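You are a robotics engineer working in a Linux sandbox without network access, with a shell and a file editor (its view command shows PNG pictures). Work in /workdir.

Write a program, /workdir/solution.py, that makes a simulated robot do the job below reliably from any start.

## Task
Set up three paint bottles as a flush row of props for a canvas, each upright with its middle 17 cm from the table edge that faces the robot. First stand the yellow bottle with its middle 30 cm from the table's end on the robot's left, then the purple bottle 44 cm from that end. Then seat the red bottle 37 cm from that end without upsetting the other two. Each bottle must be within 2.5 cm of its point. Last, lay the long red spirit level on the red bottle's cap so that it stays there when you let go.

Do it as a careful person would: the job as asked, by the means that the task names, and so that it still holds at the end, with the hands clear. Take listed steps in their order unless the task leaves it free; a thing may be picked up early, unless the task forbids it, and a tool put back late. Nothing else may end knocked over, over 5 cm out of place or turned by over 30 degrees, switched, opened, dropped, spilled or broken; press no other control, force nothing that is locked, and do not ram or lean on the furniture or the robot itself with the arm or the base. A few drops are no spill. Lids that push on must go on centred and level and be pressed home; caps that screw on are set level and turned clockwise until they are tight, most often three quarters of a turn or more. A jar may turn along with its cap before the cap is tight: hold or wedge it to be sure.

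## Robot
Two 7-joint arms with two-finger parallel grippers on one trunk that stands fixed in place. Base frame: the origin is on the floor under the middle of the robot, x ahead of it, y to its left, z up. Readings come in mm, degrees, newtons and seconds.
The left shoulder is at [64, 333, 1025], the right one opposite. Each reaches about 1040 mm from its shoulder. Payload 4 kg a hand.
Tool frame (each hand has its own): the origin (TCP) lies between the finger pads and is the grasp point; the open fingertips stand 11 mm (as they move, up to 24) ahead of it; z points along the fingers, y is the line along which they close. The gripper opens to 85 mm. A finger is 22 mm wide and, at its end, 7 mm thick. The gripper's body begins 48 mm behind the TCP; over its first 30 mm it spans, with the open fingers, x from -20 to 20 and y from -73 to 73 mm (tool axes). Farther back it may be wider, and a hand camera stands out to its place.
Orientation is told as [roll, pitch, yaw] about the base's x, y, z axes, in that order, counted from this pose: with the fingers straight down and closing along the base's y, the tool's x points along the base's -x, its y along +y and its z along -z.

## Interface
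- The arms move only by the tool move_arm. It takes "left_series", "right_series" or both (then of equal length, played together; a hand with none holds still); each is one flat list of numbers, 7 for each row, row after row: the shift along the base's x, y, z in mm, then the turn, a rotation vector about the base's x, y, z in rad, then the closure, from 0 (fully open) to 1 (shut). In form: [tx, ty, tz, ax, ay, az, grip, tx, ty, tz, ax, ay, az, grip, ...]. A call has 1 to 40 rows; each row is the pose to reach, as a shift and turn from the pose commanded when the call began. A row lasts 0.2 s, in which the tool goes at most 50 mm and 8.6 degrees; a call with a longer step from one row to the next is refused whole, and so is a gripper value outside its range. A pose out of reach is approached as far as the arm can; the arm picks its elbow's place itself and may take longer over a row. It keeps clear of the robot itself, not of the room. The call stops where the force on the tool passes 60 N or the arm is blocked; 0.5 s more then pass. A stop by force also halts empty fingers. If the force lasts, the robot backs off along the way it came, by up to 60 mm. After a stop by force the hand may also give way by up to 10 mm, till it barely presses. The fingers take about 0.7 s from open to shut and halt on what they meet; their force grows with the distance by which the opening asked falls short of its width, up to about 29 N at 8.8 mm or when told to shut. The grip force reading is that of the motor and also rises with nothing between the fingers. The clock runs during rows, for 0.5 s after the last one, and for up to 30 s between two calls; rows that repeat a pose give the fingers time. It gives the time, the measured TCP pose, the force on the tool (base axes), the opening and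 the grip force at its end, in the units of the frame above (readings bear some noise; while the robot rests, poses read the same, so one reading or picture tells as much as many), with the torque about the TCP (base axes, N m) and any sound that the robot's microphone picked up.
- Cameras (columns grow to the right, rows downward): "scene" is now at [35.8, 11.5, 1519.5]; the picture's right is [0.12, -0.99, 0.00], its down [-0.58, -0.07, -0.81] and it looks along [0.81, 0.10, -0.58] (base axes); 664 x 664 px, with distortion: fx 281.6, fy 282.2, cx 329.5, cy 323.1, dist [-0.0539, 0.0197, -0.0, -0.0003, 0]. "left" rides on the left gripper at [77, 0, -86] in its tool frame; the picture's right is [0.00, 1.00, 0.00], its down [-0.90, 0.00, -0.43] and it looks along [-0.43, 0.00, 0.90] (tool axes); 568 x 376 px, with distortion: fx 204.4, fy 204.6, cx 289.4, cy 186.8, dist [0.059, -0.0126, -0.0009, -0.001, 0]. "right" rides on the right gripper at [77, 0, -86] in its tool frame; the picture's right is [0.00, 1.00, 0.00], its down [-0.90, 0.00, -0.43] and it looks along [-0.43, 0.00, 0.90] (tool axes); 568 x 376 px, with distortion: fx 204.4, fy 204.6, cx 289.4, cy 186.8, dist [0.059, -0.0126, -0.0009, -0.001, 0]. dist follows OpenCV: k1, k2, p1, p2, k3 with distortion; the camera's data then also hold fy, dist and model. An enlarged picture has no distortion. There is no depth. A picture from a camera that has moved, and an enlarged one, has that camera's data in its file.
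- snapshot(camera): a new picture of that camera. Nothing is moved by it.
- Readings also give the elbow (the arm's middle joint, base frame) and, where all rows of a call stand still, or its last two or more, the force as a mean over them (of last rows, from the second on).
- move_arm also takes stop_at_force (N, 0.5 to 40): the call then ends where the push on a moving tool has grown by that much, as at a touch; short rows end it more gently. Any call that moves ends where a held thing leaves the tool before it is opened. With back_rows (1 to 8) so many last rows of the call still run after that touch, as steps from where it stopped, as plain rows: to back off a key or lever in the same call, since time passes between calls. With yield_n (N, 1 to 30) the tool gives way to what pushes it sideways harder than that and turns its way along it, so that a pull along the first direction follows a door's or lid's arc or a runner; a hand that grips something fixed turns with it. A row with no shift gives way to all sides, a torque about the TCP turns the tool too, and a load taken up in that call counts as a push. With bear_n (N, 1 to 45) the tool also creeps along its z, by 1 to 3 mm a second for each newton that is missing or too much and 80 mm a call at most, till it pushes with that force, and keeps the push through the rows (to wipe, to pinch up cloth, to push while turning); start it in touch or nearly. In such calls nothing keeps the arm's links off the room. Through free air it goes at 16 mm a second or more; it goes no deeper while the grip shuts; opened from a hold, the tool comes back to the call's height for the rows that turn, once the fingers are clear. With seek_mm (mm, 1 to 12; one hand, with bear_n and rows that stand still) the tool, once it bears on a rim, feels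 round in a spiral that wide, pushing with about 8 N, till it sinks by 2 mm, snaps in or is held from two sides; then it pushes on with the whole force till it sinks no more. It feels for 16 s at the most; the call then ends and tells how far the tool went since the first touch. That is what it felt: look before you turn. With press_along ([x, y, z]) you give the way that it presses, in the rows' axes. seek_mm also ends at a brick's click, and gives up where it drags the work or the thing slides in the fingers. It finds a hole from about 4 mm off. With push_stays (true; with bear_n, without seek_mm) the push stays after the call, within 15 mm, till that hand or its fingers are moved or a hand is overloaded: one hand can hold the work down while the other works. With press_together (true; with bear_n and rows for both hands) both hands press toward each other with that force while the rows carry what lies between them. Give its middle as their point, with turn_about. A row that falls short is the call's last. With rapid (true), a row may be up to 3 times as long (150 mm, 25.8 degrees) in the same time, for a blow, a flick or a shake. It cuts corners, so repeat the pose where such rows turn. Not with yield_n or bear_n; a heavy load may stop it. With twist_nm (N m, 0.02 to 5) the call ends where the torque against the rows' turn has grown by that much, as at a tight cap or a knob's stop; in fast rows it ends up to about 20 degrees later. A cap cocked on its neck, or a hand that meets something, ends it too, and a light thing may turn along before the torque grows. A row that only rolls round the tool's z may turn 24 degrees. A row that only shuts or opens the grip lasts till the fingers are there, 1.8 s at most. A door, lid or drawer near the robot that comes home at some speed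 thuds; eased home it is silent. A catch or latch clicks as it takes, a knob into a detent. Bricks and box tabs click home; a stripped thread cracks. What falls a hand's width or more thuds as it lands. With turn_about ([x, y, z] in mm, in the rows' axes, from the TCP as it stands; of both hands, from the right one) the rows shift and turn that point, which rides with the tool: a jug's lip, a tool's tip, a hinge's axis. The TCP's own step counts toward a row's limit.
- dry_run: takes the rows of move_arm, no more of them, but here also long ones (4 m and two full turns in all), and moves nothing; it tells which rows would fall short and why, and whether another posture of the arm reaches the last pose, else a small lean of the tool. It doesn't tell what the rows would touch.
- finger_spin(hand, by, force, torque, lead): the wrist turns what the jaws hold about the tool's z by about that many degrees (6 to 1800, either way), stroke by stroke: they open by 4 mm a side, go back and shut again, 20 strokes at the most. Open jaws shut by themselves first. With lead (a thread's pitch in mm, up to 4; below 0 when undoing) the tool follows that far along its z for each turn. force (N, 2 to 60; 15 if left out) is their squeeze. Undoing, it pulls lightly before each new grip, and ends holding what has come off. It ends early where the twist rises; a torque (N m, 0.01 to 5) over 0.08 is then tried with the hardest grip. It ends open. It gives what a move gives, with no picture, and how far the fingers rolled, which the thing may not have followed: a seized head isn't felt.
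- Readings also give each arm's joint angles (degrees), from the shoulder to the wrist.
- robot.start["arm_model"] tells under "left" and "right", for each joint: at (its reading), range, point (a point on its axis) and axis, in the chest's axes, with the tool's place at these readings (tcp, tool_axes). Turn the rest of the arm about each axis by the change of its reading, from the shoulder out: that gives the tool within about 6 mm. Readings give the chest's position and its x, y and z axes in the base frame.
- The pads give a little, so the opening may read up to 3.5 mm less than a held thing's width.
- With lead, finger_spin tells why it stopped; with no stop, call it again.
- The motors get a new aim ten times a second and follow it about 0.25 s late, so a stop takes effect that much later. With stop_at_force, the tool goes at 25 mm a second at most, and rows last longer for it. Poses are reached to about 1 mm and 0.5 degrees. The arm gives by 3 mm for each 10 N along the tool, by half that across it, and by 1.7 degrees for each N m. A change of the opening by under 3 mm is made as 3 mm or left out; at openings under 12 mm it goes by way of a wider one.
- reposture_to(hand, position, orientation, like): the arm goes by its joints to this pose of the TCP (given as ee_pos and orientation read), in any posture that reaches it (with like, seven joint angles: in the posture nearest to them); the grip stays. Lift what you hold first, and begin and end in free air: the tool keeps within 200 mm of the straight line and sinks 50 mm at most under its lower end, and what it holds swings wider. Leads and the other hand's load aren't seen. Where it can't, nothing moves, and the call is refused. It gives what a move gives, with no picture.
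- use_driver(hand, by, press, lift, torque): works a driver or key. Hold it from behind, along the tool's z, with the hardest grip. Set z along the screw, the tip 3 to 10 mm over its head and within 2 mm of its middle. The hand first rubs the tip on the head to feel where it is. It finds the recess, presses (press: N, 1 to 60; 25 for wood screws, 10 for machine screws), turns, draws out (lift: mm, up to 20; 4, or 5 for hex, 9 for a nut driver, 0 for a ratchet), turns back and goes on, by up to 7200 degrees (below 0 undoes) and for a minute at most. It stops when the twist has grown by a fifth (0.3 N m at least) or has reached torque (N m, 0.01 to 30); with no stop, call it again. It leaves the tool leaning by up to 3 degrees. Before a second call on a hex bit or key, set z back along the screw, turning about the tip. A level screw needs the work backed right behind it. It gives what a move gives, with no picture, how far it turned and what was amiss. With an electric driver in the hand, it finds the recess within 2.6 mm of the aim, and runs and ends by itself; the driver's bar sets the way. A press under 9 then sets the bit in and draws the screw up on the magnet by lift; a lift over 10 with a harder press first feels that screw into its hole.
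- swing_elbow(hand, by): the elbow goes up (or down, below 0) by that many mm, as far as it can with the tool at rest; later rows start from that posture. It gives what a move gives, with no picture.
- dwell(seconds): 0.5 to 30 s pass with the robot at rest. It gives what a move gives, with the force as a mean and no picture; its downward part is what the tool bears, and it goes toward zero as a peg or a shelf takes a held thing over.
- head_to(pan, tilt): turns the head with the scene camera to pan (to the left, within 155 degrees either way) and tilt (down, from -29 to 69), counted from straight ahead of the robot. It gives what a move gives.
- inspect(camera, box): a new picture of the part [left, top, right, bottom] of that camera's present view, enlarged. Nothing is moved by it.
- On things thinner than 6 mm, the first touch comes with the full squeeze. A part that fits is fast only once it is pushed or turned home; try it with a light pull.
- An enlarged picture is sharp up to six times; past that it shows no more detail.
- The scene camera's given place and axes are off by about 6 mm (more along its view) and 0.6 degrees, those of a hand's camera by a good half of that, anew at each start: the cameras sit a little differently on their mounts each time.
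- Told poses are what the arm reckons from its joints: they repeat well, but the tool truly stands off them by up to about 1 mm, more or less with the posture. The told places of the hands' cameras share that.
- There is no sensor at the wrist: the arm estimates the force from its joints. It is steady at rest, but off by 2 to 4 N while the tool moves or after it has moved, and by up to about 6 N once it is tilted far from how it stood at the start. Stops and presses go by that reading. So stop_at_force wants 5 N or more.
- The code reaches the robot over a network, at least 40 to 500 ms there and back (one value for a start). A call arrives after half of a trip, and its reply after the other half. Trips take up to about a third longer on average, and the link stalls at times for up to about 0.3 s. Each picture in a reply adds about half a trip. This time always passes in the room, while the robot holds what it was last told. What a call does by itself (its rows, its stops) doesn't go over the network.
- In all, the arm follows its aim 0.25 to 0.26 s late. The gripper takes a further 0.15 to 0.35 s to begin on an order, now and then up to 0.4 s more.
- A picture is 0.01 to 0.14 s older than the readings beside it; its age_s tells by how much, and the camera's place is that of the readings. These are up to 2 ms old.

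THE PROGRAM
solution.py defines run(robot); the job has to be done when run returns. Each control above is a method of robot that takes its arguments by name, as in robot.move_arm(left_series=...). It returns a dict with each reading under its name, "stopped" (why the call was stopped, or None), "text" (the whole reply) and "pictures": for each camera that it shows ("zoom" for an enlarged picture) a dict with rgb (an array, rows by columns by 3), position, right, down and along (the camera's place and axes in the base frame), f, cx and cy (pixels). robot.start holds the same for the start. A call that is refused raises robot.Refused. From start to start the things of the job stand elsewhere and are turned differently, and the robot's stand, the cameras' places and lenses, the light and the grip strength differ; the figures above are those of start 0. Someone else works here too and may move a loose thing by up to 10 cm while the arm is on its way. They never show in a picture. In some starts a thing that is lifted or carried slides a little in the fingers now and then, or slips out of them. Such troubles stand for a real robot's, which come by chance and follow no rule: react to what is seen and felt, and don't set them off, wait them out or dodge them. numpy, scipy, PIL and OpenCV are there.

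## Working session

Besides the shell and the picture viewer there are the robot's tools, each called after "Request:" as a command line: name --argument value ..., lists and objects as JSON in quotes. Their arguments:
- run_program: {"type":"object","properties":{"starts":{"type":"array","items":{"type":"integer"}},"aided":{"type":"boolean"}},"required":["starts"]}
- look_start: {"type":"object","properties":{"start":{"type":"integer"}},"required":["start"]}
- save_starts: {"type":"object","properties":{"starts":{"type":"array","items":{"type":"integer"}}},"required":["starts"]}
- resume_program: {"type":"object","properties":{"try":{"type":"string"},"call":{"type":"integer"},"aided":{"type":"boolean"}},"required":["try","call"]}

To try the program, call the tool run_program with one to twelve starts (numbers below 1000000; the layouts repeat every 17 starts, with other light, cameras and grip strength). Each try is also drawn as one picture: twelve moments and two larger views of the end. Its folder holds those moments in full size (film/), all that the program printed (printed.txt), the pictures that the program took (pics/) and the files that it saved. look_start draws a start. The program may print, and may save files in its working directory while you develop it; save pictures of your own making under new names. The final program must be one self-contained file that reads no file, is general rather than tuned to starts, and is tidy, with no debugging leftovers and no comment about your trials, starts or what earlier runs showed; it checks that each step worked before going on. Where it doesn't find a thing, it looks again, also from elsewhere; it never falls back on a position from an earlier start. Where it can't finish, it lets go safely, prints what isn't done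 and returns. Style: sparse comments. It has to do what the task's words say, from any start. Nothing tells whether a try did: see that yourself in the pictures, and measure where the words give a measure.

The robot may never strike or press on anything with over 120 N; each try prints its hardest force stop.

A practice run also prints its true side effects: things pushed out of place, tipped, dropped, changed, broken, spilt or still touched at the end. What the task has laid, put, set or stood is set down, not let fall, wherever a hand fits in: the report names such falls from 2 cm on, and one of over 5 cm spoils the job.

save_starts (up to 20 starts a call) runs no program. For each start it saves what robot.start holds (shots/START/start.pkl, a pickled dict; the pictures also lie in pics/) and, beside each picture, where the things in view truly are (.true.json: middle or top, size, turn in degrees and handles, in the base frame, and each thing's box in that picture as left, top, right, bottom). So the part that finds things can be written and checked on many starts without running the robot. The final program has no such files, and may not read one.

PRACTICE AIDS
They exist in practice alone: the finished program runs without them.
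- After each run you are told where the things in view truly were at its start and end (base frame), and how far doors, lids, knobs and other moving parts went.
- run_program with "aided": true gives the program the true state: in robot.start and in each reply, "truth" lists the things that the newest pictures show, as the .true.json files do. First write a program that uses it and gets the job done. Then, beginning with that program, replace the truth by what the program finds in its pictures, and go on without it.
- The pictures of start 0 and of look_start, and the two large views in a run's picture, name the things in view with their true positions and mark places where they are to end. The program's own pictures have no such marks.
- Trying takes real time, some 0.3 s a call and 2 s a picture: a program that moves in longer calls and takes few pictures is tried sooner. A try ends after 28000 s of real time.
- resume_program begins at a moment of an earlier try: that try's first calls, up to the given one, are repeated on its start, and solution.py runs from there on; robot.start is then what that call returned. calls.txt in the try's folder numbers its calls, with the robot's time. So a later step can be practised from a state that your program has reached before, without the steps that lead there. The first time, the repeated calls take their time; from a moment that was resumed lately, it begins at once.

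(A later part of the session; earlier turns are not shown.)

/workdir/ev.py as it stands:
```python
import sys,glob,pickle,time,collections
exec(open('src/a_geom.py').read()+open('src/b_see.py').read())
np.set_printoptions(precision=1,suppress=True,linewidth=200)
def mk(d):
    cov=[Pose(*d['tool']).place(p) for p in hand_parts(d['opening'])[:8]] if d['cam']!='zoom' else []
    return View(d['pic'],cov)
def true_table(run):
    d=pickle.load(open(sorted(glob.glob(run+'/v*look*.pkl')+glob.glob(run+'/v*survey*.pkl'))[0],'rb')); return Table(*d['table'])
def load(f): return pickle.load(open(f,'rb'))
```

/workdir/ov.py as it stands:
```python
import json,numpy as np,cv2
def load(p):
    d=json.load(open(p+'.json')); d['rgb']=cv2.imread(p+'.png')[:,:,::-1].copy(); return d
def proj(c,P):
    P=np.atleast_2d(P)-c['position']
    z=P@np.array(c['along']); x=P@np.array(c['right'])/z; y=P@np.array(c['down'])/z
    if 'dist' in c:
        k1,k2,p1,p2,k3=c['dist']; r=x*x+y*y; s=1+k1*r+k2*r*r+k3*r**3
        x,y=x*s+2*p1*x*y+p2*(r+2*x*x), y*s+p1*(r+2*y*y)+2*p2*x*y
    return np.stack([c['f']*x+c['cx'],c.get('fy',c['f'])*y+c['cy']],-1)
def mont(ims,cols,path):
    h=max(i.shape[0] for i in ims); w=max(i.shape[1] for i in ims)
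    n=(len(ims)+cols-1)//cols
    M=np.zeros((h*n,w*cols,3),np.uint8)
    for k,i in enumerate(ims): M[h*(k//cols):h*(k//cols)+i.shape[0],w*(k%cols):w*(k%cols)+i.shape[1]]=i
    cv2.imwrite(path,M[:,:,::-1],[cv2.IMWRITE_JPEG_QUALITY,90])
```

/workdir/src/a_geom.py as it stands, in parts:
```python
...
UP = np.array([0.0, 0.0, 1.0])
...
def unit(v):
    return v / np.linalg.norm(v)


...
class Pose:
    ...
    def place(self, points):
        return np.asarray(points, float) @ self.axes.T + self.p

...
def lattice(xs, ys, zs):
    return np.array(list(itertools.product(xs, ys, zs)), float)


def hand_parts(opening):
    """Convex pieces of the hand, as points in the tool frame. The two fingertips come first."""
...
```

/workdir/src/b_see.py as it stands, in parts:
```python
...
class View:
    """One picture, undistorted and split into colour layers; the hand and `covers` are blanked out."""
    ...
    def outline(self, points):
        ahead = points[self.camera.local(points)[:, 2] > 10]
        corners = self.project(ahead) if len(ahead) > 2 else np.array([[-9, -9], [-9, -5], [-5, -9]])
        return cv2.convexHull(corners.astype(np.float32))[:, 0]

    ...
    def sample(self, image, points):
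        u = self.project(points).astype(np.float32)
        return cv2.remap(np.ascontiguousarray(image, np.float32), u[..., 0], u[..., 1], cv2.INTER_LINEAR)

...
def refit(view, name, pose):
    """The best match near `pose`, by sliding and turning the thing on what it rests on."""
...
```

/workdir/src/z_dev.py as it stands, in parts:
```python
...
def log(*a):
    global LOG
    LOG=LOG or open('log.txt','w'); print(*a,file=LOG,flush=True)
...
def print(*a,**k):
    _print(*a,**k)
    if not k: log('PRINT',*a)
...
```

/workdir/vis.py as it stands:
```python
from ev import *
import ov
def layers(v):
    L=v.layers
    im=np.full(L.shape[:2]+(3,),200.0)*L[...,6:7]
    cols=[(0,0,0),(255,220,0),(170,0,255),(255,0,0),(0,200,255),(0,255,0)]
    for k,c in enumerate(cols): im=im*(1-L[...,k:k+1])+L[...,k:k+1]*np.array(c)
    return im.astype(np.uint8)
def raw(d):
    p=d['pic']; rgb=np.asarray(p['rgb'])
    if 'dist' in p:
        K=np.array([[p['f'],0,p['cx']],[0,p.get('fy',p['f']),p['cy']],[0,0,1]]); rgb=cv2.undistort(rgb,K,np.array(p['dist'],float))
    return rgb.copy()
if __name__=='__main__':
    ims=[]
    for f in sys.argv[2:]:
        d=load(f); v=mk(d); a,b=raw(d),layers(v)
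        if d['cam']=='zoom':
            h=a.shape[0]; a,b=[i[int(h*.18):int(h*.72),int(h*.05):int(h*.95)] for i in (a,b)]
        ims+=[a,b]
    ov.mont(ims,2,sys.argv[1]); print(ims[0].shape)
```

View /workdir/runs/007_start0/film.png

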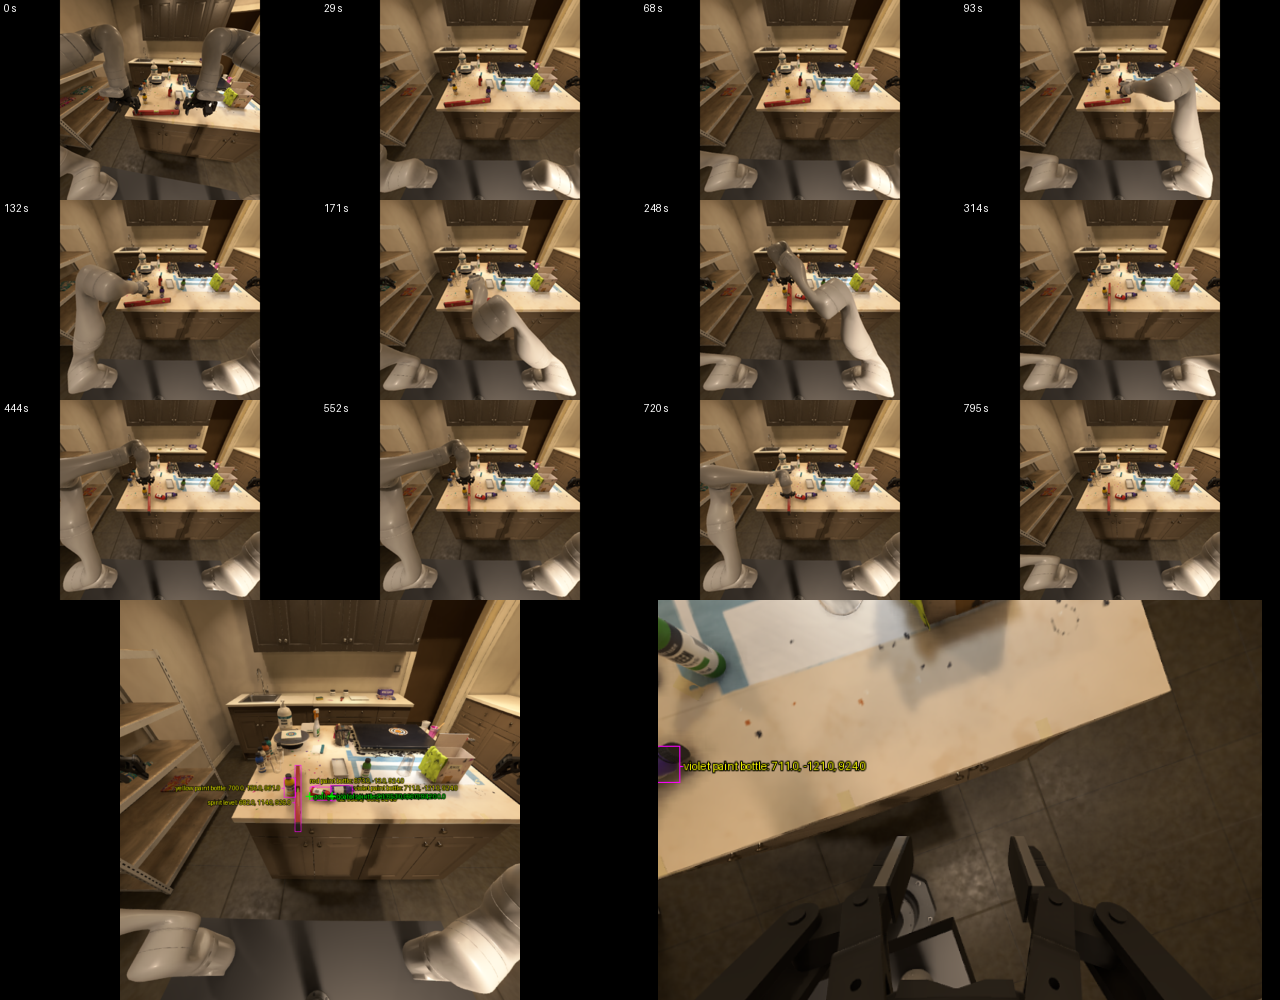

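```bash
cd /workdir && sed -n '93,122p;189,275p' runs/007_start0/log.txt | cut -c1-260
```

```text
>> put []
46 move_arm right 91.4 [700.4, -24.2, 968.2] [-0.3, 46.1, -166.0] w 47.6 F [-1.5, 3.1, -0.7] stopped in row 12 (right hand): the force on the tool changed by as much as was  
      T purple [712.0, -22.0, 962.0] -72.0 0
47 move_arm right 92.6 [700.4, -24.2, 968.3] [-0.3, 46.1, -166.0] w 56.0 F [-1.9, 2.9, -0.7]  
      T purple [712.0, -22.0, 961.0] -72.0 0
48 move_arm right 94.2 [700.4, -24.2, 968.3] [-0.3, 46.1, -166.0] w 73.1 F [-1.9, 3.0, -0.8]  
49 move_arm right 96.8 [633.8, -41.7, 1033.7] [-0.3, 46.1, -166.0] w 73.1 F [0.8, 2.7, -3.8]  
50 dwell right 98.5 [633.8, -41.7, 1033.8] [-0.3, 46.1, -166.0] w 73.1 F [0.8, 2.7, -3.9]  
51 snapshot right
      see level  ([585.6, 117.6, 926.0], 'up', 6)  belief [586.0, 117.1, 926.0]
      see yellow  ([694.2, 130.5, 962.0], 'up', 6)  belief [694.2, 130.5, 962.0]
      see purple thorough ([706.5, -18.5, 962.0], 'up', 5)  belief [705.7, -23.0, 962.0]
>> stand_bottle ['yellow']
52 move_arm right 101.0 [633.9, -41.2, 1140.7] [-0.4, 46.1, -166.1] w 73.1 F [0.2, 2.4, -3.1]  
53 move_arm right 105.8 [439.8, -600.5, 1209.1] [0.1, 24.8, 160.0] w 73.1 F [0.2, 0.8, -1.1]  
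54 move_arm left 110.3 [623.2, 153.0, 1139.4] [0.3, 46.0, 163.0] w 72.8 F [0.0, -2.2, -0.2]  
55 move_arm left 112.2 [622.7, 152.7, 1034.0] [-0.2, 46.0, 162.4] w 72.8 F [0.1, -0.7, -0.1]  
56 snapshot left
      see level  ([597.1, 112.2, 926.0], 'up', 5)  belief [597.1, 112.2, 926.0]
      see yellow thorough ([704.7, 125.5, 962.0], 'up', 5)  belief [704.7, 125.5, 962.0]
      see purple  ([718.0, -23.0, 962.0], 'up', 6)  belief [718.0, -23.0, 962.0]
57 move_arm left 114.1 [622.9, 153.0, 1034.3] [-0.2, 46.0, 162.4] w 85.3 F [0.6, -0.7, 0.0]  
58 move_arm left 115.8 [661.9, 138.8, 1006.0] [-0.2, 46.0, 162.4] w 85.3 F [0.9, -1.5, 0.5]  
59 snapshot left
      see level  ([597.7, 113.3, 926.0], 'up', 5)  belief [597.7, 113.3, 926.0]
      see yellow thorough ([704.7, 125.8, 962.0], 'up', 5)  belief [704.7, 125.8, 962.0]
      see purple  ([718.0, -22.7, 962.0], 'up', 6)  belief [718.0, -22.7, 962.0]
60 move_arm left 118.3 [699.2, 127.8, 968.6] [-0.2, 46.0, 162.3] w 85.3 F [1.0, -1.2, 0.7]  
>> take ['yellow']
61 move_arm left 120.5 [698.8, 127.6, 968.9] [-0.3, 46.1, 162.3] w 46.1 F [0.7, -1.8, 2.9]  
>> balance_level []
95 move_arm right 183.8 [623.3, 41.0, 1140.3] [0.0, 54.0, -172.9] w 56.0 F [0.4, 2.5, -2.5]  
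96 move_arm right 189.1 [440.7, -599.9, 1209.4] [0.2, 25.0, 160.3] w 56.0 F [-0.6, 2.4, -1.0]  
97 move_arm left 193.6 [590.4, 156.7, 1139.1] [-0.1, 27.8, 99.1] w 72.8 F [1.0, -1.6, 0.0]  
98 move_arm left 195.7 [590.5, 157.8, 1019.4] [0.0, 28.2, 99.2] w 72.8 F [-0.6, -1.7, 0.5]  
99 snapshot left
      see level thorough ([594.7, 111.3, 926.0], 'up', 5)  belief [597.7, 113.3, 926.0]
      see yellow  ([702.7, 124.5, 962.0], 'up', 5)  belief [702.7, 124.5, 962.0]
      see red  ([712.7, 51.0, 962.0], 'up', 5)  belief [705.5, 51.0, 962.0]
100 move_arm left 197.6 [590.4, 157.6, 1019.7] [0.0, 28.2, 99.2] w 43.5 F [-0.5, -1.7, 0.6]  
101 move_arm left 199.4 [590.6, 137.2, 983.4] [0.0, 28.2, 99.2] w 43.5 F [0.4, -0.4, -0.4]  
102 snapshot left
      see level thorough ([594.8, 110.8, 926.0], 'up', 5)  belief [594.8, 110.8, 926.0]
103 move_arm left 201.9 [595.1, 110.8, 935.5] [0.0, 27.7, 99.6] w 43.5 F [1.5, -0.5, -1.5]  
>> take ['level']
104 move_arm left 203.4 [594.2, 110.3, 935.5] [0.0, 27.7, 99.6] w 22.0 F [-1.0, -1.4, -0.8]  
      T level [593.0, 114.0, 926.0] 99.0 0
105 snapshot left
>> carry []
106 move_arm left 205.5 [595.4, 110.3, 981.0] [0.0, 27.7, 99.6] w 22.0 F [1.3, -0.3, -5.1]  
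      T level [594.0, 114.0, 971.0] 99.0 0
107 snapshot left
      load slide 1.1 mid [594.9, 110.5, 971.0]
108 move_arm left 208.4 [594.5, 110.1, 1105.8] [-0.1, 27.7, 99.6] w 22.0 F [0.8, -1.6, -3.3]  
      T level [594.0, 114.0, 1096.0] 99.0 0
109 snapshot left
      see yellow  ([703.7, 123.8, 962.0], 'up', 6)  belief [702.7, 124.5, 962.0]
      see purple  ([714.2, -23.2, 962.0], 'up', 6)  belief [706.5, -17.5, 962.0]
      see red  ([713.2, 49.5, 962.0], 'up', 6)  belief [705.5, 51.0, 962.0]
      load slide 2.3 mid [594.3, 111.3, 1094.1]
110 move_arm left 213.8 [660.7, 101.2, 1105.8] [0.3, 28.1, -179.6] w 22.0 F [1.1, -1.8, -4.4]  
      T level [657.0, 101.0, 1096.0] 180.0 0
      T level [657.0, 101.0, 1096.0] 180.0 1
111 snapshot left
      see purple  ([716.5, -20.5, 962.0], 'up', 6)  belief [706.5, -17.5, 962.0]
      see red  ([715.7, 52.0, 962.0], 'up', 6)  belief [715.7, 52.0, 962.0]
      load slide 1.9 mid [661.0, 99.9, 1095.6]
      T level [657.0, 101.0, 1096.0] 180.0 0
112 snapshot left
      aim level [662.4, 102.2, 1096.3] end [713.8, 51.1, 1061.5]
113 move_arm left 216.6 [682.4, 82.7, 1105.1] [0.4, 28.0, -179.2] w 22.0 F [-0.7, -0.7, -5.0]  ['left hand out of reach, approached as far as the arm can: row 4 (row 4: joint 1 at its end (1 is at the shoulder); short by 8.0 mm and 0.0 degrees)']
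      T level [678.0, 82.0, 1096.0] -180.0 1
114 move_arm left 217.4 [683.0, 82.8, 1106.3] [0.4, 28.1, -179.2] w 22.0 F [-0.4, -1.0, -5.3]  ['left hand out of reach, approached as far as the arm can: row 1 (row 1: joint 1 at its end (1 is at the shoulder); short by 4.0 mm and 0.0 degrees)']
      T level [679.0, 82.0, 1097.0] -180.0 1
115 move_arm left 218.4 [684.5, 82.7, 1106.5] [0.4, 28.1, -179.2] w 22.0 F [0.3, -1.7, -5.2]  ['left hand out of reach, approached as far as the arm can: row 1 (row 1: joint 1 at its end (1 is at the shoulder); short by 4.0 mm and 0.0 degrees)']
      T level [680.0, 82.0, 1097.0] -180.0 1
116 move_arm left 219.2 [685.1, 82.5, 1106.6] [0.9, 28.2, -178.9] w 22.0 F [0.2, -1.9, -5.7]  ['left hand out of reach, approached as far as the arm can: row 1 (row 1: joint 1 at its end (1 is at the shoulder); short by 4.0 mm and 0.0 degrees)']
      T level [681.0, 82.0, 1097.0] -180.0 1
PRINT Trouble: the arm can't reach a pose
>> free_hand []
117 dwell left 220.9 [685.0, 82.8, 1106.4] [0.9, 28.1, -178.9] w 22.0 F [0.5, -1.9, -5.7]  
>> put_back []
118 move_arm left 221.8 [685.9, 84.4, 1111.0] [1.0, 28.3, -178.5] w 22.0 F [0.9, -1.4, -5.2]  ['left hand out of reach, approached as far as the arm can: row 1 (row 1: joint 1 at its end (1 is at the shoulder); short by 11.0 mm and 0.0 degrees)']
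      T level [682.0, 84.0, 1102.0] -179.0 1
119 move_arm left 222.7 [685.9, 84.2, 1114.3] [1.0, 28.4, -178.5] w 22.0 F [-0.3, -1.6, -4.1]  ['left hand out of reach, approached as far as the arm can: row 1 (row 1: joint 1 at its end (1 is at the shoulder); short by 9.0 mm and 0.0 degrees)']
      T level [682.0, 84.0, 1105.0] -179.0 1
120 move_arm left 223.5 [685.8, 85.0, 1117.2] [1.0, 28.4, -178.5] w 22.0 F [0.4, -2.0, -4.8]  ['left hand out of reach, approached as far as the arm can: row 1 (row 1: joint 1 at its end (1 is at the shoulder); short by 8.0 mm and 0.0 degrees)']
      T level [682.0, 84.0, 1108.0] -179.0 1
121 move_arm left 224.4 [685.3, 85.3, 1119.0] [1.5, 28.4, -178.3] w 22.0 F [0.9, -2.4, -4.5]  ['left hand out of reach, approached as far as the arm can: row 1 (row 1: joint 1 at its end (1 is at the shoulder); short by 7.0 mm and 0.0 degrees)']
      T level [681.0, 85.0, 1110.0] -179.0 2
PRINT While setting down: the arm can't reach a pose
122 move_arm left 225.7 [685.4, 85.4, 1119.3] [1.5, 28.4, -178.3] w 38.3 F [0.8, -2.4, -0.5]  ['heard: thud']
      T yellow [700.0, 155.0, 961.0] -70.0 0
      T purple [721.0, -101.0, 930.0] -18.0 84
      T red [704.0, -9.0, 953.0] 34.0 55
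      T level [681.0, 108.0, 928.0] -175.0 30
>> overview []
123 move_arm left 226.6 [686.2, 87.2, 1124.1] [1.6, 28.4, -177.8] w 38.3 F [0.6, -1.7, 1.2]  ['left hand out of reach, approached as far as the arm can: row 1 (row 1: joint 1 at its end (1 is at the shoulder); short by 16.0 mm and 0.0 degrees)']
      T purple [711.0, -121.0, 924.0] 5.0 90
      T red [673.0, -13.0, 924.0] 159.0 90
124 move_arm left 227.5 [686.0, 87.5, 1126.6] [1.5, 28.4, -177.8] w 38.3 F [0.3, -0.1, 0.5]  ['left hand out of reach, approached as far as the arm can: row 1 (row 1: joint 1 at its end (1 is at the shoulder); short by 13.0 mm and 0.0 degrees)']
      T yellow [700.0, 156.0, 961.0] -70.0 0
125 move_arm left 228.4 [686.3, 88.2, 1130.8] [2.1, 28.4, -177.5] w 38.3 F [0.2, -0.7, -0.4]  ['left hand out of reach, approached as far as the arm can: row 1 (row 1: joint 1 at its end (1 is at the shoulder); short by 10.0 mm and 1.0 degrees)']
126 move_arm left 229.2 [686.3, 88.3, 1131.9] [2.1, 28.4, -177.5] w 38.3 F [0.0, -1.1, 0.0]  ['left hand out of reach, approached as far as the arm can: row 1 (row 1: joint 1 at its end (1 is at the shoulder); short by 9.0 mm and 1.0 degrees)']
PRINT Trouble: the arm can't reach a pose
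>> free_hand []
127 dwell left 230.9 [686.3, 88.3, 1131.7] [2.1, 28.4, -177.5] w 38.3 F [0.1, -1.1, 0.1]  
>> overview []
128 move_arm left 231.8 [686.2, 89.3, 1134.3] [2.1, 28.8, -177.5] w 38.3 F [0.3, 0.5, -0.8]  ['left hand out of reach, approached as far as the arm can: row 1 (row 1: joint 1 at its end (1 is at the shoulder); short by 5.0 mm and 0.0 degrees)']
129 move_arm left 232.7 [686.1, 89.1, 1136.7] [2.1, 28.9, -177.5] w 38.3 F [0.3, -0.4, -1.2]  ['left hand out of reach, approached as far as the arm can: row 1 (row 1: joint 1 at its end (1 is at the shoulder); short by 4.0 mm and 0.0 degrees)']
130 move_arm left 237.3 [439.9, 600.7, 1210.3] [0.3, 24.9, -160.0] w 38.3 F [0.8, -1.5, -0.6]  
132 inspect zoom
      see level thorough ([707.6, 109.0, 926.0], 'up', 19)  belief [707.6, 109.0, 926.0]
      see yellow thorough ([710.6, 148.3, 962.0], 'up', 20)  belief [702.7, 124.5, 962.0]
      see purple thorough ([723.4, -131.8, 924.5], 'LYING', 19)  belief [723.4, -131.8, 924.5]
      see red thorough ([683.5, -21.3, 924.5], 'LYING', 19)  belief [683.5, -21.3, 924.5]
>> shift_level []
```

```bash
cd /workdir && python - <<'EOF'
import pickle,numpy as np
s=pickle.load(open('shots/0/start.pkl','rb'))
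for h in ('left','right'):
    m=s['arm_model'][h]
    print(h, m if h=='left' else '')
EOF
sed -n '95,116p' runs/007_start0/calls.txt | cut -c1-250; grep -h "^[0-9]* move_arm left" runs/004_start0/log.txt runs/005_start1/log.txt 2>/dev/null| sed 's/ F \[[^]]*\]//' | cut -c1-130 | tail -32
```

```text
left {'at': [53.96, -4.9, 25.51, 80.29, 2.13, 104.06, 151.92], 'range': [[-175.0, 175.0], [-126.0, 126.0], [-175.0, 175.0], [2.0, 145.0], [-175.0, 175.0], [-117.0, 117.0], [-175.0, 175.0]], 'point': [[60.0, 330.0, -128.4], [64.3, 333.2, 0.0], [58.9, 351.4, 209.6], [45.3, 360.4, 419.5], [220.7, 259.9, 470.6], [311.4, 211.5, 496.4], [311.4, 211.1, 328.9]], 'axis': [[0.0, 0.0, -1.0], [0.8086, 0.5883, 0.0], [-0.0502, 0.069, 0.9963], [0.4774, 0.8779, -0.0368], [0.8562, -0.4554, 0.244], [0.4697, 0.8828, -0.0007], [0.0007, -0.0012, -1.0]], 'slides': [False, False, False, False, False, False, False], 'tcp': [311.5, 210.9, 186.9], 'tool_axes': [[-1.0, -0.0011, -0.0007], [-0.0011, 1.0, -0.0012], [0.0007, -0.0012, -1.0]]}
right 
95 183.8 s move_arm
96 189.1 s move_arm
97 193.6 s move_arm
98 195.7 s move_arm
99 195.8 s snapshot
100 197.6 s move_arm
101 199.4 s move_arm
102 199.6 s snapshot
103 201.9 s move_arm
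104 203.4 s move_arm
105 203.6 s snapshot
106 205.5 s move_arm
107 205.6 s snapshot
108 208.4 s move_arm
109 208.6 s snapshot
110 213.8 s move_arm
111 214.0 s snapshot
112 214.7 s snapshot
113 216.6 s move_arm
114 217.4 s move_arm
115 218.4 s move_arm
116 219.2 s move_arm
5 move_arm left 19.8 [545.1, 269.5, 1199.6] [-0.3, 25.2, 179.6] w 85.1 J [5, 6, -5, 77, 5, 72, -10]  []
7 move_arm left 22.8 [544.8, -59.3, 1200.4] [0.3, 25.0, -179.8] w 85.1 J [44, 33, -11, 38, 25, 92, -47]  []
9 move_arm left 26.4 [607.4, 277.1, 1140.2] [-0.4, 42.0, 174.3] w 85.1 J [1, 5, -5, 98, 2, 34, -1]  []
10 move_arm left 28.0 [608.3, 276.0, 1054.4] [0.3, 42.1, 174.8] w 85.1 J [2, 10, -4, 110, 2, 18, -2]  []
11 move_arm left 28.8 [608.3, 276.0, 1054.4] [0.3, 42.1, 174.8] w 85.1 J [2, 10, -4, 110, 2, 18, -2]  []
13 move_arm left 30.0 [634.2, 274.2, 1024.9] [0.2, 41.8, 174.3] w 85.1 J [2, 15, -4, 109, 3, 14, -2]  []
15 move_arm left 32.2 [671.1, 270.3, 984.1] [-0.2, 42.0, 174.4] w 85.1 J [5, 23, -1, 106, 4, 9, -3]  []
16 move_arm left 34.3 [671.0, 270.5, 984.2] [-0.2, 42.1, 174.4] w 47.4 J [5, 23, -1, 106, 4, 9, -4]  []
18 move_arm left 35.4 [670.8, 270.6, 1004.2] [-0.3, 42.0, 174.4] w 47.4 J [4, 21, -1, 105, 4, 12, -3]  []
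19 move_arm left 37.8 [696.1, 123.5, 1004.3] [-0.1, 42.1, 171.1] w 47.4 J [31, 28, 13, 94, 8, 18, -19]  []
21 move_arm left 39.9 [696.9, 124.2, 984.4] [0.0, 42.2, 171.2] w 47.4 J [31, 30, 13, 96, 8, 14, -20] stopped in row 7 (left hand):
22 move_arm left 41.0 [695.9, 124.0, 984.4] [0.0, 42.2, 171.2] w 56.2 J [31, 29, 14, 96, 8, 14, -20]  []
23 move_arm left 42.2 [696.2, 124.6, 984.4] [0.0, 42.2, 170.7] w 73.6 J [30, 29, 13, 96, 8, 14, -19]  []
24 move_arm left 44.8 [634.2, 133.8, 1054.7] [0.0, 42.2, 171.2] w 73.6 J [37, 17, 17, 100, 11, 22, -22]  []
26 move_arm left 46.2 [634.0, 134.0, 1140.6] [0.0, 42.2, 171.2] w 73.6 J [36, 13, 15, 89, 9, 37, -18]  []
27 move_arm left 50.2 [439.7, 600.2, 1208.6] [-0.1, 24.8, -160.0] w 73.6 J [-2, 4, 44, 79, -14, 76, 26]  []
65 move_arm left 111.6 [557.9, 1.4, 1139.4] [0.1, 27.8, 93.0] w 73.6 J [25, 30, 10, 56, -31, 85, 70]  []
66 move_arm left 113.4 [558.6, 2.3, 1025.4] [0.1, 27.9, 93.1] w 73.6 J [26, 32, 9, 74, -34, 68, 80]  []
67 move_arm left 114.6 [558.9, 2.5, 1026.5] [0.2, 28.4, 93.1] w 85.1 J [25, 32, 9, 74, -34, 68, 80]  []
69 move_arm left 116.0 [558.9, 2.6, 1025.8] [0.2, 28.4, 93.1] w 42.5 J [25, 32, 9, 74, -34, 68, 80]  []
70 move_arm left 117.9 [559.4, -19.4, 985.5] [-0.4, 27.8, 92.9] w 42.5 J [27, 34, 8, 77, -34, 61, 81]  []
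72 move_arm left 120.0 [561.6, -45.7, 937.5] [0.2, 27.8, 93.1] w 42.5 J [29, 39, 6, 78, -36, 56, 82]  []
73 move_arm left 121.6 [561.6, -45.4, 937.4] [0.2, 27.8, 93.0] w 21.8 J [29, 39, 6, 78, -36, 56, 82]  []
75 move_arm left 124.1 [561.0, -44.6, 1085.2] [0.2, 27.8, 93.1] w 21.8 J [30, 33, 10, 60, -31, 76, 69]  []
76 move_arm left 128.9 [656.5, 85.3, 1084.4] [0.1, 28.4, -179.9] w 21.8 J [52, 32, 43, 70, -15, 58, -14]  []
78 move_arm left 131.2 [700.3, 48.6, 1076.8] [-0.1, 27.9, 179.7] w 21.8 J [48, 41, 42, 55, -19, 65, -15]  []
80 move_arm left 133.0 [700.7, 48.7, 1063.6] [-0.1, 27.9, 179.8] w 21.8 J [48, 41, 42, 58, -19, 63, -15] stopped in row 6 (left ha
82 move_arm left 134.3 [700.5, 48.6, 1064.0] [-0.1, 28.0, 179.7] w 29.6 J [48, 41, 42, 58, -19, 63, -15]  []
83 move_arm left 135.4 [700.5, 48.7, 1063.9] [-0.1, 28.0, 179.8] w 46.2 J [48, 41, 42, 58, -19, 63, -15]  []
84 move_arm left 138.0 [655.6, 49.0, 1147.7] [-0.1, 28.0, 179.8] w 46.2 J [51, 34, 43, 53, -15, 73, -18]  []
86 move_arm left 142.6 [440.1, 599.4, 1209.9] [0.0, 24.9, -160.1] w 46.2 J [21, 7, 73, 79, -20, 78, 31]  []
```

```bash
cd /workdir && cat > t2.py <<'EOF'
from ev import *
import ov,vis
ims=[]
for f in ['runs/004_start0/v004_pre_yellow.pkl','runs/004_start0/v009_pre_purple.pkl','runs/005_start2/v004_pre_yellow.pkl','runs/005_start6/v004_pre_yellow.pkl','runs/005_start9/v014_pre_red.pkl','runs/005_start16/v018_pre_red.pkl']:
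    d=load(f); v=View(d['pic']); im=vis.raw(d); S=3
    x0,y0,x1,y1=140,190,430,330
    big=cv2.resize(im[y0:y1,x0:x1],None,fx=S,fy=S,interpolation=cv2.INTER_CUBIC)
    for p in hand_parts(d['opening'])[:2]:
        o=(v.outline(Pose(*d['tool']).place(p))-[x0,y0]+0.5)*S
        cv2.polylines(big,[np.round(o).astype(np.int32)],True,(0,255,0),1)
    ims.append(big); print(d['opening'])
ov.mont(ims,2,'v/a.jpg')
EOF
python t2.py
```

```text
85.3
85.3
85.2
85.2
85.1
84.8
```

View /workdir/v/a.jpg

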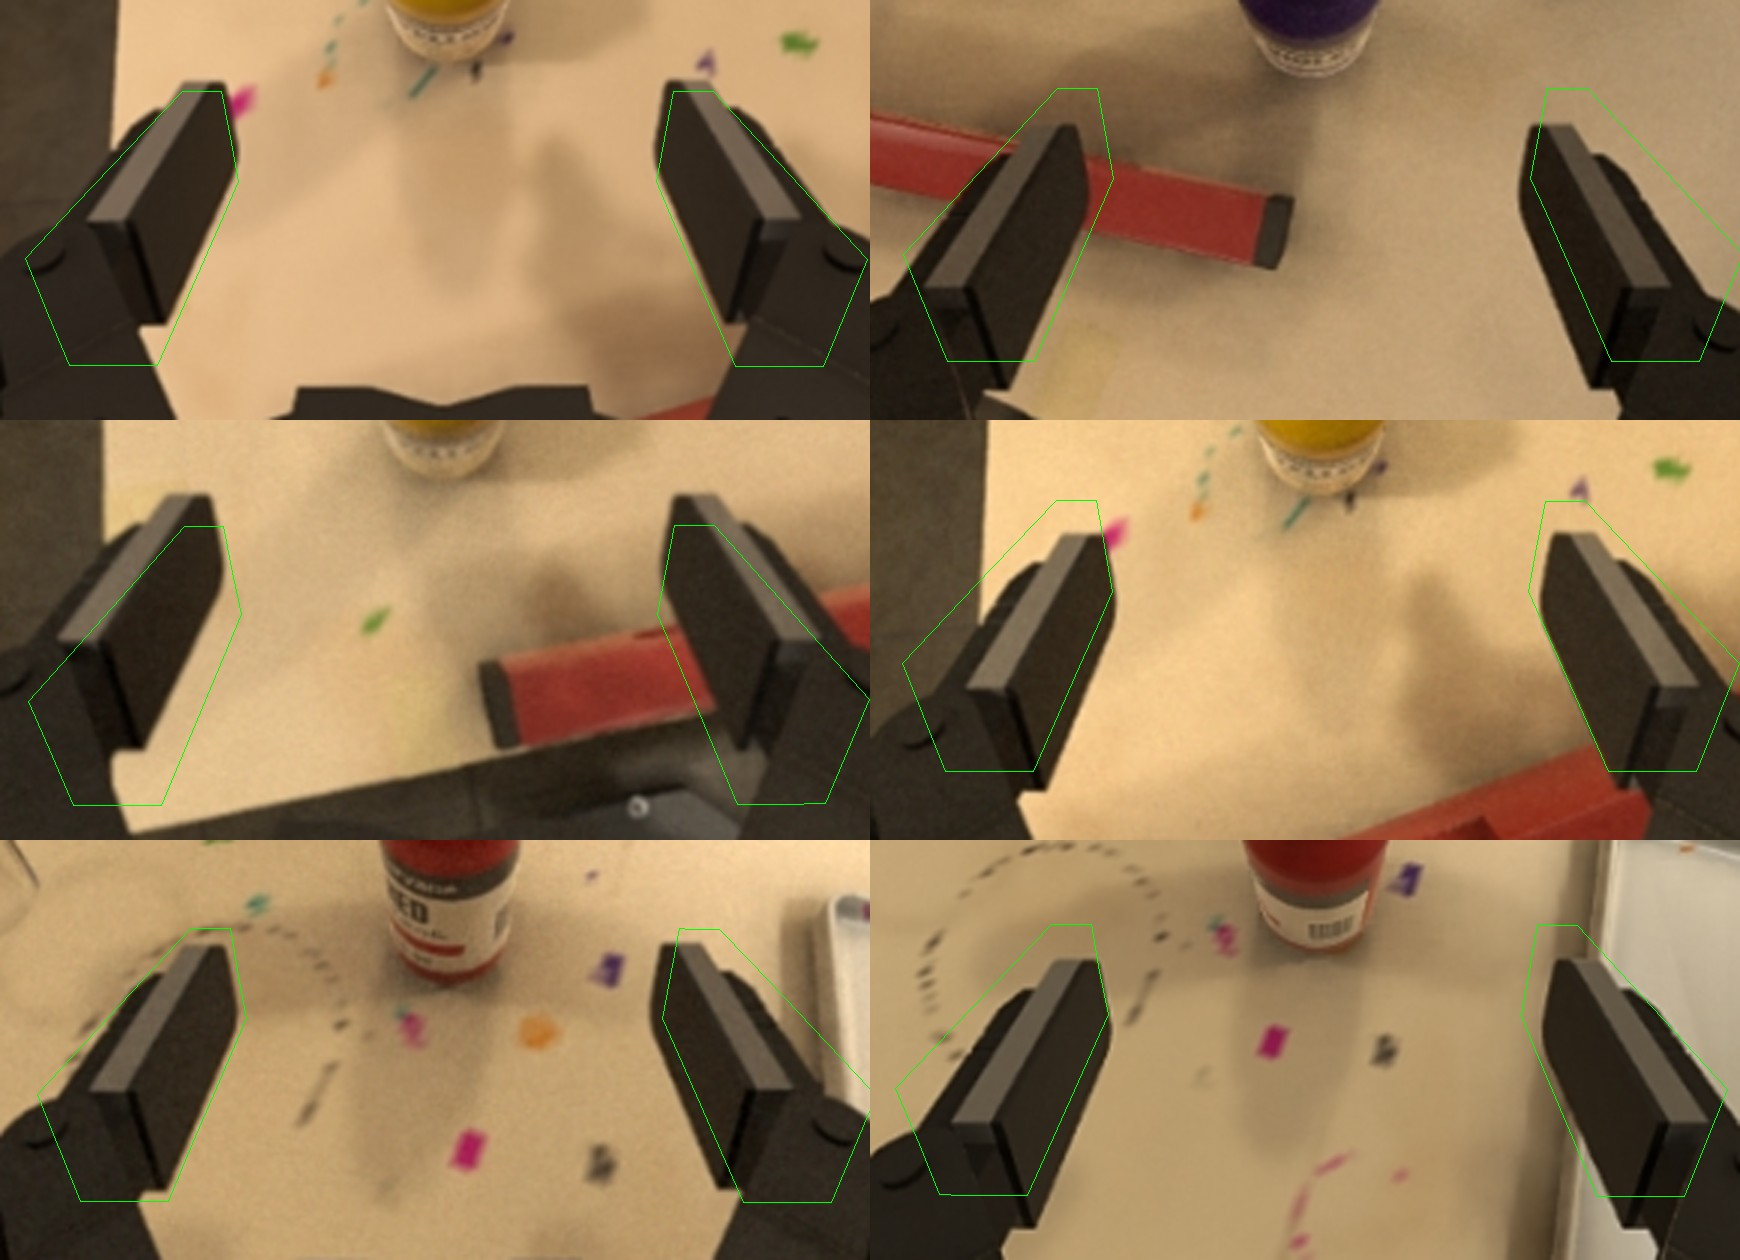

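```bash
cd /workdir && cat > t3.py <<'EOF'
from ev import *
from multiprocessing import Pool
def camera_error(view, tool, opening, TIP=9.0, X=11.0):
    half=opening/2
    edges=[(lattice([X],half+np.linspace(1.5,5.5,6),[TIP]),[1,0,1]),
           (lattice(np.linspace(-8,8,6),[half],[TIP]),[0,-1,0]),
           (lattice([-X],[half],TIP-np.linspace(4,26,6)),[0,-1,0])]
    inner,outer=(tool.place(np.vstack([(p+k*0.8*unit(np.array(n,float)))*[1,s,1] for p,n in edges for s in (1,-1)])) for k in (-1,1))
    light=np.log(np.clip(view.light,0.15,0.8))
    best=np.zeros(3)
    for reach,count in ((14,29),(1,11)):
        g=np.linspace(-reach,reach,count); shifts=best+lattice(g,g,g)
        moved=(shifts@tool.axes.T)[:,None]
        c=(view.sample(light,outer-moved)-view.sample(light,inner-moved)).reshape(len(shifts),6,-1).mean(axis=2)
        sc=np.sqrt(np.maximum(c,0)).mean(axis=1)
        k=sc.argmax(); best=shifts[k]
    return best,c[k].min(),sc[k]
NAMES={'yellow':'yellow paint bottle','purple':'violet paint bottle','red':'red paint bottle'}
def one(f):
    d=load(f); n=d['tag'][4:]
    if d['opening']<84 or n=='level': return None
    tool=Pose(*d['tool']); e,cm,sc=camera_error(View(d['pic']),tool,d['opening'])
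    t=[t for t in d['truth'] if t['name']==NAMES[n]][0]; foot=np.array(t['centre'])-61*UP
    v=mk(d); fw=np.cross(UP,tool.axes[:,1]); r=[]
    for k in (0,1):
        v.camera=v.camera.moved(k*tool.axes@e)
        q=refit(v,n,Pose(foot)).p-foot; r+=[q@fw,q@tool.axes[:,1]]
    return f[5:],d['cam'],e,cm,sc,np.array(r)
if __name__=='__main__':
    with Pool(2) as p: R=[r for r in p.map(one,sorted(glob.glob('runs/00[456]*/v*pre*'))) if r]
    for r in R[::2]: print(f'{r[0]:34s}{r[1]:6s}',r[2],'%.2f %.2f'%r[3:5],r[5])
    A=np.array([r[5] for r in R]); print(A.mean(0),A.std(0),np.abs(A).max(0)); print(np.mean([r[2] for r in R],0),np.std([r[2] for r in R],0))
EOF
OMP_NUM_THREADS=1 python t3.py
```

```text
004_start0/v004_pre_yellow.pkl    left   [-1.4  0.2 -3. ] 0.32 0.72 [ 4.7 -0.9  2.2 -0.7]
004_start0/v009_pre_purple.pkl    right  [4.  3.4 3.6] 0.27 0.75 [-5.  -4.5  0.4 -1.2]
004_start0/v014_pre_red.pkl       right  [4.4 3.6 3.4] 0.33 0.77 [-5.4 -4.7  1.2 -1.1]
005_start1/v004_pre_yellow.pkl    left   [ 2.4  2.4 -3.2] 0.22 0.72 [ 0.1 -1.3  1.1  0.9]
005_start1/v009_pre_purple.pkl    right  [-4.2  3.6  4. ] 0.27 0.78 [ 2.2 -3.6 -0.5  0.1]
005_start1/v014_pre_red.pkl       right  [-4.2  3.6  4.4] 0.15 0.75 [ 2.8 -3.6 -0.7  0.2]
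005_start13/v008_pre_yellow.pkl   left   [1.4 0.  7. ] 0.38 0.71 [-3.2  0.3  1.1  0.3]
005_start13/v013_pre_purple.pkl   right  [-2.2 -3.  -0.2] 0.37 0.74 [ 3.1  2.7  0.9 -0.3]
005_start13/v018_pre_red.pkl      right  [-2.2 -3.   0. ] 0.39 0.75 [ 4.   2.7  1.  -0.4]
005_start15/v004_pre_yellow.pkl   left   [ 0.  -3.6  0.4] 0.35 0.79 [ 1.2  3.4  1.2 -0.1]
005_start15/v009_pre_purple.pkl   right  [-1.6 -1.   0. ] 0.34 0.78 [ 3.3  0.4  1.5 -0.5]
005_start15/v014_pre_red.pkl      left   [-0.8 -4.2  0.8] 0.23 0.74 [ 0.6  3.2 -0.  -1. ]
005_start16/v008_pre_yellow.pkl   left   [ 2.8 -2.  -4.2] 0.38 0.76 [0.9 2.4 1.8 0.2]
005_start16/v013_pre_purple.pkl   right  [ 2.8 -2.6  5. ] 0.50 0.81 [-5.8  0.9 -1.1 -1.8]
005_start16/v018_pre_red.pkl      right  [ 2.8 -2.4  4.6] 0.08 0.70 [-7.5  0.7 -2.6 -1.5]
005_start2/v004_pre_yellow.pkl    left   [-8.2  1.4  0. ] 0.38 0.73 [ 9.8 -1.8  2.  -0.1]
005_start2/v009_pre_purple.pkl    right  [0.6 2.8 4.2] 0.09 0.71 [-2.  -3.6  0.1 -0.7]
005_start2/v014_pre_red.pkl       right  [0.2 3.2 4.8] 0.34 0.75 [-1.9 -4.  -0.  -0.8]
005_start4/v008_pre_yellow.pkl    left   [0.  0.  1.6] 0.34 0.74 [ 0.5 -0.3  1.  -0.2]
005_start4/v013_pre_purple.pkl    right  [-3.4  1.6  1.8] 0.41 0.75 [ 3.1 -1.   0.4  0.4]
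005_start4/v018_pre_red.pkl       right  [-3.2  1.6  1.8] 0.39 0.75 [ 2.9 -1.2  0.1  0.3]
005_start5/v004_pre_yellow.pkl    left   [0.  2.8 1.4] 0.17 0.72 [ 0.6 -1.8  1.1  1.1]
005_start5/v009_pre_purple.pkl    right  [3.6 1.4 6.2] 0.08 0.74 [-6.  -1.9  0.2 -0.5]
005_start5/v014_pre_red.pkl       left   [-0.6  2.4  1.4] 0.29 0.76 [ 0.8 -1.2  0.6  1.4]
005_start6/v004_pre_yellow.pkl    left   [ 4.6 -1.4  2.2] 0.30 0.74 [-3.8  1.7  1.5  0.3]
005_start6/v009_pre_purple.pkl    right  [2.  0.6 4.4] 0.40 0.79 [-4.3 -0.4 -0.5  0.1]
005_start7/v004_pre_yellow.pkl    left   [ 4.6 -3.2 -2.6] 0.20 0.69 [-1.2  3.5  1.8 -0. ]
005_start7/v009_pre_purple.pkl    right  [2.2 4.4 0.4] 0.38 0.76 [-2.  -4.8  0.3 -0.4]
005_start7/v014_pre_red.pkl       left   [ 4.2 -3.4 -2.4] 0.22 0.70 [-2.   3.   1.  -0.1]
005_start9/v004_pre_yellow.pkl    left   [ 4.6  1.8 -4.4] 0.31 0.70 [-0.1 -2.3  2.2 -0.6]
005_start9/v009_pre_purple.pkl    right  [ 4.   1.8 -2.2] 0.43 0.77 [-2.4 -2.   0.8 -0.3]
005_start9/v014_pre_red.pkl       right  [ 3.2  2.  -1.4] 0.33 0.73 [-3.3 -1.8  1.   0.1]
006_start14/v004_pre_yellow.pkl   left   [-1.2  3.2  6.4] 0.35 0.75 [-0.5 -3.7  1.  -0.2]
006_start14/v009_pre_purple.pkl   right  [0.2 1.6 6.6] 0.14 0.69 [-1.3 -1.7  1.4 -0.3]
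006_start14/v014_pre_red.pkl      right  [-0.6  1.8  6.8] 0.38 0.74 [ 0.1 -1.5  1.2  0.5]
006_start6/v004_pre_yellow.pkl    left   [ 4.4 -1.2  2.4] 0.31 0.74 [-3.8  1.7  1.5  0.3]
006_start6/v009_pre_purple.pkl    right  [2.2 1.  4.6] 0.43 0.78 [-4.2 -0.7 -0.3  0.2]
006_start6/v014_pre_red.pkl       right  [1.6 1.  4.4] 0.08 0.73 [-4.5 -0.4 -1.1  0.6]
006_start8/v004_pre_yellow.pkl    left   [1.  4.  3.2] 0.23 0.74 [-1.3 -4.9  0.9 -0.7]
006_start8/v009_pre_purple.pkl    right  [ 4.4 -1.6 -7.8] 0.09 0.71 [-0.7  1.2  0.8 -0.1]
006_start8/v014_pre_red.pkl       right  [ 3.6 -0.6 -6.8] 0.29 0.75 [-0.7  1.1 -0.3  0.7]
[-0.8 -0.7  0.6 -0.1] [3.3 2.4 0.9 0.6] [9.8 4.9 2.6 1.8]
[0.9 0.6 1.5] [3.  2.4 3.7]
```

```bash
cd /workdir && sed -n '275,345p' runs/007_start0/log.txt | cut -c1-200 | grep -v "^      T"; ls runs/007_start0/v1[3-6]*
```

```text
>> shift_level []
133 move_arm right 248.3 [592.9, 103.1, 1139.9] [-0.4, 28.0, -177.4] w 56.0 F [-0.6, 0.4, -1.0]  
134 move_arm right 250.4 [593.0, 102.4, 1018.4] [0.2, 27.9, -176.7] w 56.0 F [-0.3, 1.9, 1.8]  
135 snapshot right
      see level thorough ([676.5, 118.9, 926.0], 'up', 5)  belief [676.5, 118.9, 926.0]
136 move_arm right 251.8 [593.2, 102.3, 1018.9] [0.2, 27.9, -176.7] w 56.0 F [-0.3, 1.9, 1.8]  
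>> shift_level []
137 move_arm right 253.6 [592.8, 102.7, 1140.3] [0.2, 27.9, -176.8] w 56.0 F [-0.6, 0.7, -2.5]  
138 move_arm right 259.2 [440.4, -600.5, 1209.7] [-0.2, 24.9, 159.9] w 56.0 F [-0.7, 2.9, -0.8]  
139 move_arm left 263.9 [591.8, 114.1, 1140.1] [0.0, 27.9, -176.6] w 38.3 F [0.2, -1.8, -0.2]  
140 move_arm left 266.0 [592.1, 114.2, 1018.5] [0.0, 27.9, -176.6] w 38.3 F [0.0, -1.2, 0.4]  
141 snapshot left
      see level thorough ([684.2, 115.6, 926.0], 'up', 5)  belief [676.5, 118.9, 926.0]
      see yellow  ([701.7, 156.5, 962.0], 'up', 5)  belief [701.7, 156.5, 962.0]
142 move_arm left 267.6 [592.2, 114.1, 1018.9] [0.0, 27.9, -176.5] w 44.4 F [-0.3, -1.2, 0.5]  
143 move_arm left 269.2 [618.7, 111.6, 983.5] [0.0, 27.8, -176.5] w 44.4 F [0.2, -1.2, 0.2]  
144 snapshot left
      see level thorough ([691.3, 107.5, 911.0], 'LYING', 5)  belief [691.3, 107.5, 911.0]
      see yellow  ([702.0, 156.3, 962.0], 'up', 5)  belief [702.0, 156.3, 962.0]
145 move_arm left 271.5 [599.6, 111.0, 1019.2] [0.0, 27.9, -176.5] w 44.4 F [0.2, -0.9, -0.4]  
>> shift_level []
146 move_arm left 272.5 [607.1, 99.4, 1010.7] [0.0, 28.3, -174.9] w 44.4 F [0.7, -1.6, -0.3]  
147 snapshot left
      see level thorough ([694.2, 109.0, 911.0], 'LYING', 5)  belief [691.3, 107.5, 911.0]
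      see yellow  ([702.0, 156.0, 962.0], 'up', 5)  belief [702.0, 156.3, 962.0]
148 move_arm left 274.7 [606.8, 99.1, 1010.9] [0.0, 28.4, -175.0] w 74.5 F [0.7, -1.2, -0.3]  
149 move_arm left 276.3 [628.8, 103.7, 975.3] [-0.1, 27.8, -175.0] w 74.5 F [1.9, -2.4, 0.0]  
150 snapshot left
      see level thorough ([692.3, 109.0, 911.0], 'LYING', 5)  belief [692.3, 109.0, 911.0]
      see yellow  ([702.0, 155.5, 962.0], 'up', 5)  belief [702.0, 155.5, 962.0]
151 move_arm left 279.1 [652.8, 105.0, 926.7] [-0.1, 27.9, -175.0] w 74.5 F [0.2, -1.7, 0.4]  
>> take ['level']
152 move_arm left 281.2 [652.8, 105.1, 927.1] [0.1, 27.8, -174.8] w 22.0 F [0.2, -2.1, 0.3]  
PRINT Trouble: the fingers closed to 22.0 mm, not on 52.0 mm
>> free_hand []
153 dwell left 282.8 [652.9, 105.4, 927.1] [0.1, 27.8, -174.8] w 22.0 F [0.2, -1.1, 0.5]  
154 move_arm left 284.1 [652.9, 105.3, 927.1] [0.1, 27.8, -174.8] w 38.3 F [0.4, -1.2, 0.4]  
>> shift_level []
155 move_arm left 285.9 [607.0, 101.5, 1010.7] [-0.1, 28.3, -175.0] w 38.3 F [0.8, -1.1, -0.7]  
156 snapshot left
      see level thorough ([684.8, 108.8, 926.0], 'up', 5)  belief [684.8, 108.8, 926.0]
      see yellow  ([701.7, 156.3, 962.0], 'up', 5)  belief [702.0, 155.5, 962.0]
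157 move_arm left 287.5 [607.3, 101.5, 1010.2] [-0.2, 28.2, -175.0] w 38.3 F [0.8, -1.2, -0.8]  
>> shift_level []
158 move_arm left 288.5 [601.2, 101.3, 1019.9] [-0.1, 28.3, -175.0] w 38.3 F [1.1, -1.4, -0.6]  
159 snapshot left
      see level thorough ([684.3, 108.5, 926.0], 'up', 5)  belief [684.8, 108.8, 926.0]
      see yellow  ([702.0, 156.0, 962.0], 'up', 5)  belief [702.0, 155.5, 962.0]
160 move_arm left 290.5 [601.3, 101.3, 1019.9] [-0.1, 28.3, -175.0] w 44.4 F [1.1, -1.3, -0.7]  
161 move_arm left 292.2 [618.6, 102.1, 982.8] [0.3, 27.6, -174.7] w 44.4 F [0.5, -1.6, 1.2]  
162 snapshot left
      see level thorough ([683.8, 108.4, 926.0], 'up', 5)  belief [683.8, 108.4, 926.0]
      see yellow  ([701.7, 155.8, 962.0], 'up', 5)  belief [702.0, 155.5, 962.0]
163 move_arm left 294.8 [644.1, 105.2, 935.2] [-0.3, 28.0, -175.0] w 44.4 F [0.7, -1.1, 0.7]  
>> take ['level']
164 move_arm left 296.8 [644.0, 105.6, 935.7] [-0.3, 28.1, -175.0] w 22.0 F [0.0, -0.2, 1.2]  
165 snapshot left
>> carry []
166 move_arm left 298.6 [643.8, 104.7, 950.7] [-0.2, 27.8, -175.0] w 22.0 F [0.7, -0.2, -3.0]  
167 snapshot left
      load slide 0.7 mid [683.9, 108.6, 940.5]
PRINT Trouble: no free way to carry the level
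>> free_hand []
168 dwell left 301.1 [644.1, 104.9, 950.3] [-0.2, 28.0, -174.9] w 22.0 F [0.9, -0.6, -3.0]  
>> put_back []
169 move_arm left 302.9 [644.7, 105.1, 935.6] [-0.2, 28.3, -174.9] w 22.0 F [-0.6, -1.5, -2.4] stopped in row 5 (left hand): the force on the tool changed by as much as was as 
runs/007_start0/v132.pkl
runs/007_start0/v135.pkl
runs/007_start0/v141.pkl
runs/007_start0/v144.pkl
runs/007_start0/v147.pkl
runs/007_start0/v150.pkl
runs/007_start0/v156.pkl
runs/007_start0/v159.pkl
runs/007_start0/v162.pkl
runs/007_start0/v165.pkl
runs/007_start0/v167.pkl
```

```bash
cd /workdir && python vis.py v/a.jpg runs/007_start0/v144.pkl runs/007_start0/v150.pkl runs/007_start0/v132.pkl
```

```text
(376, 568, 3)
```

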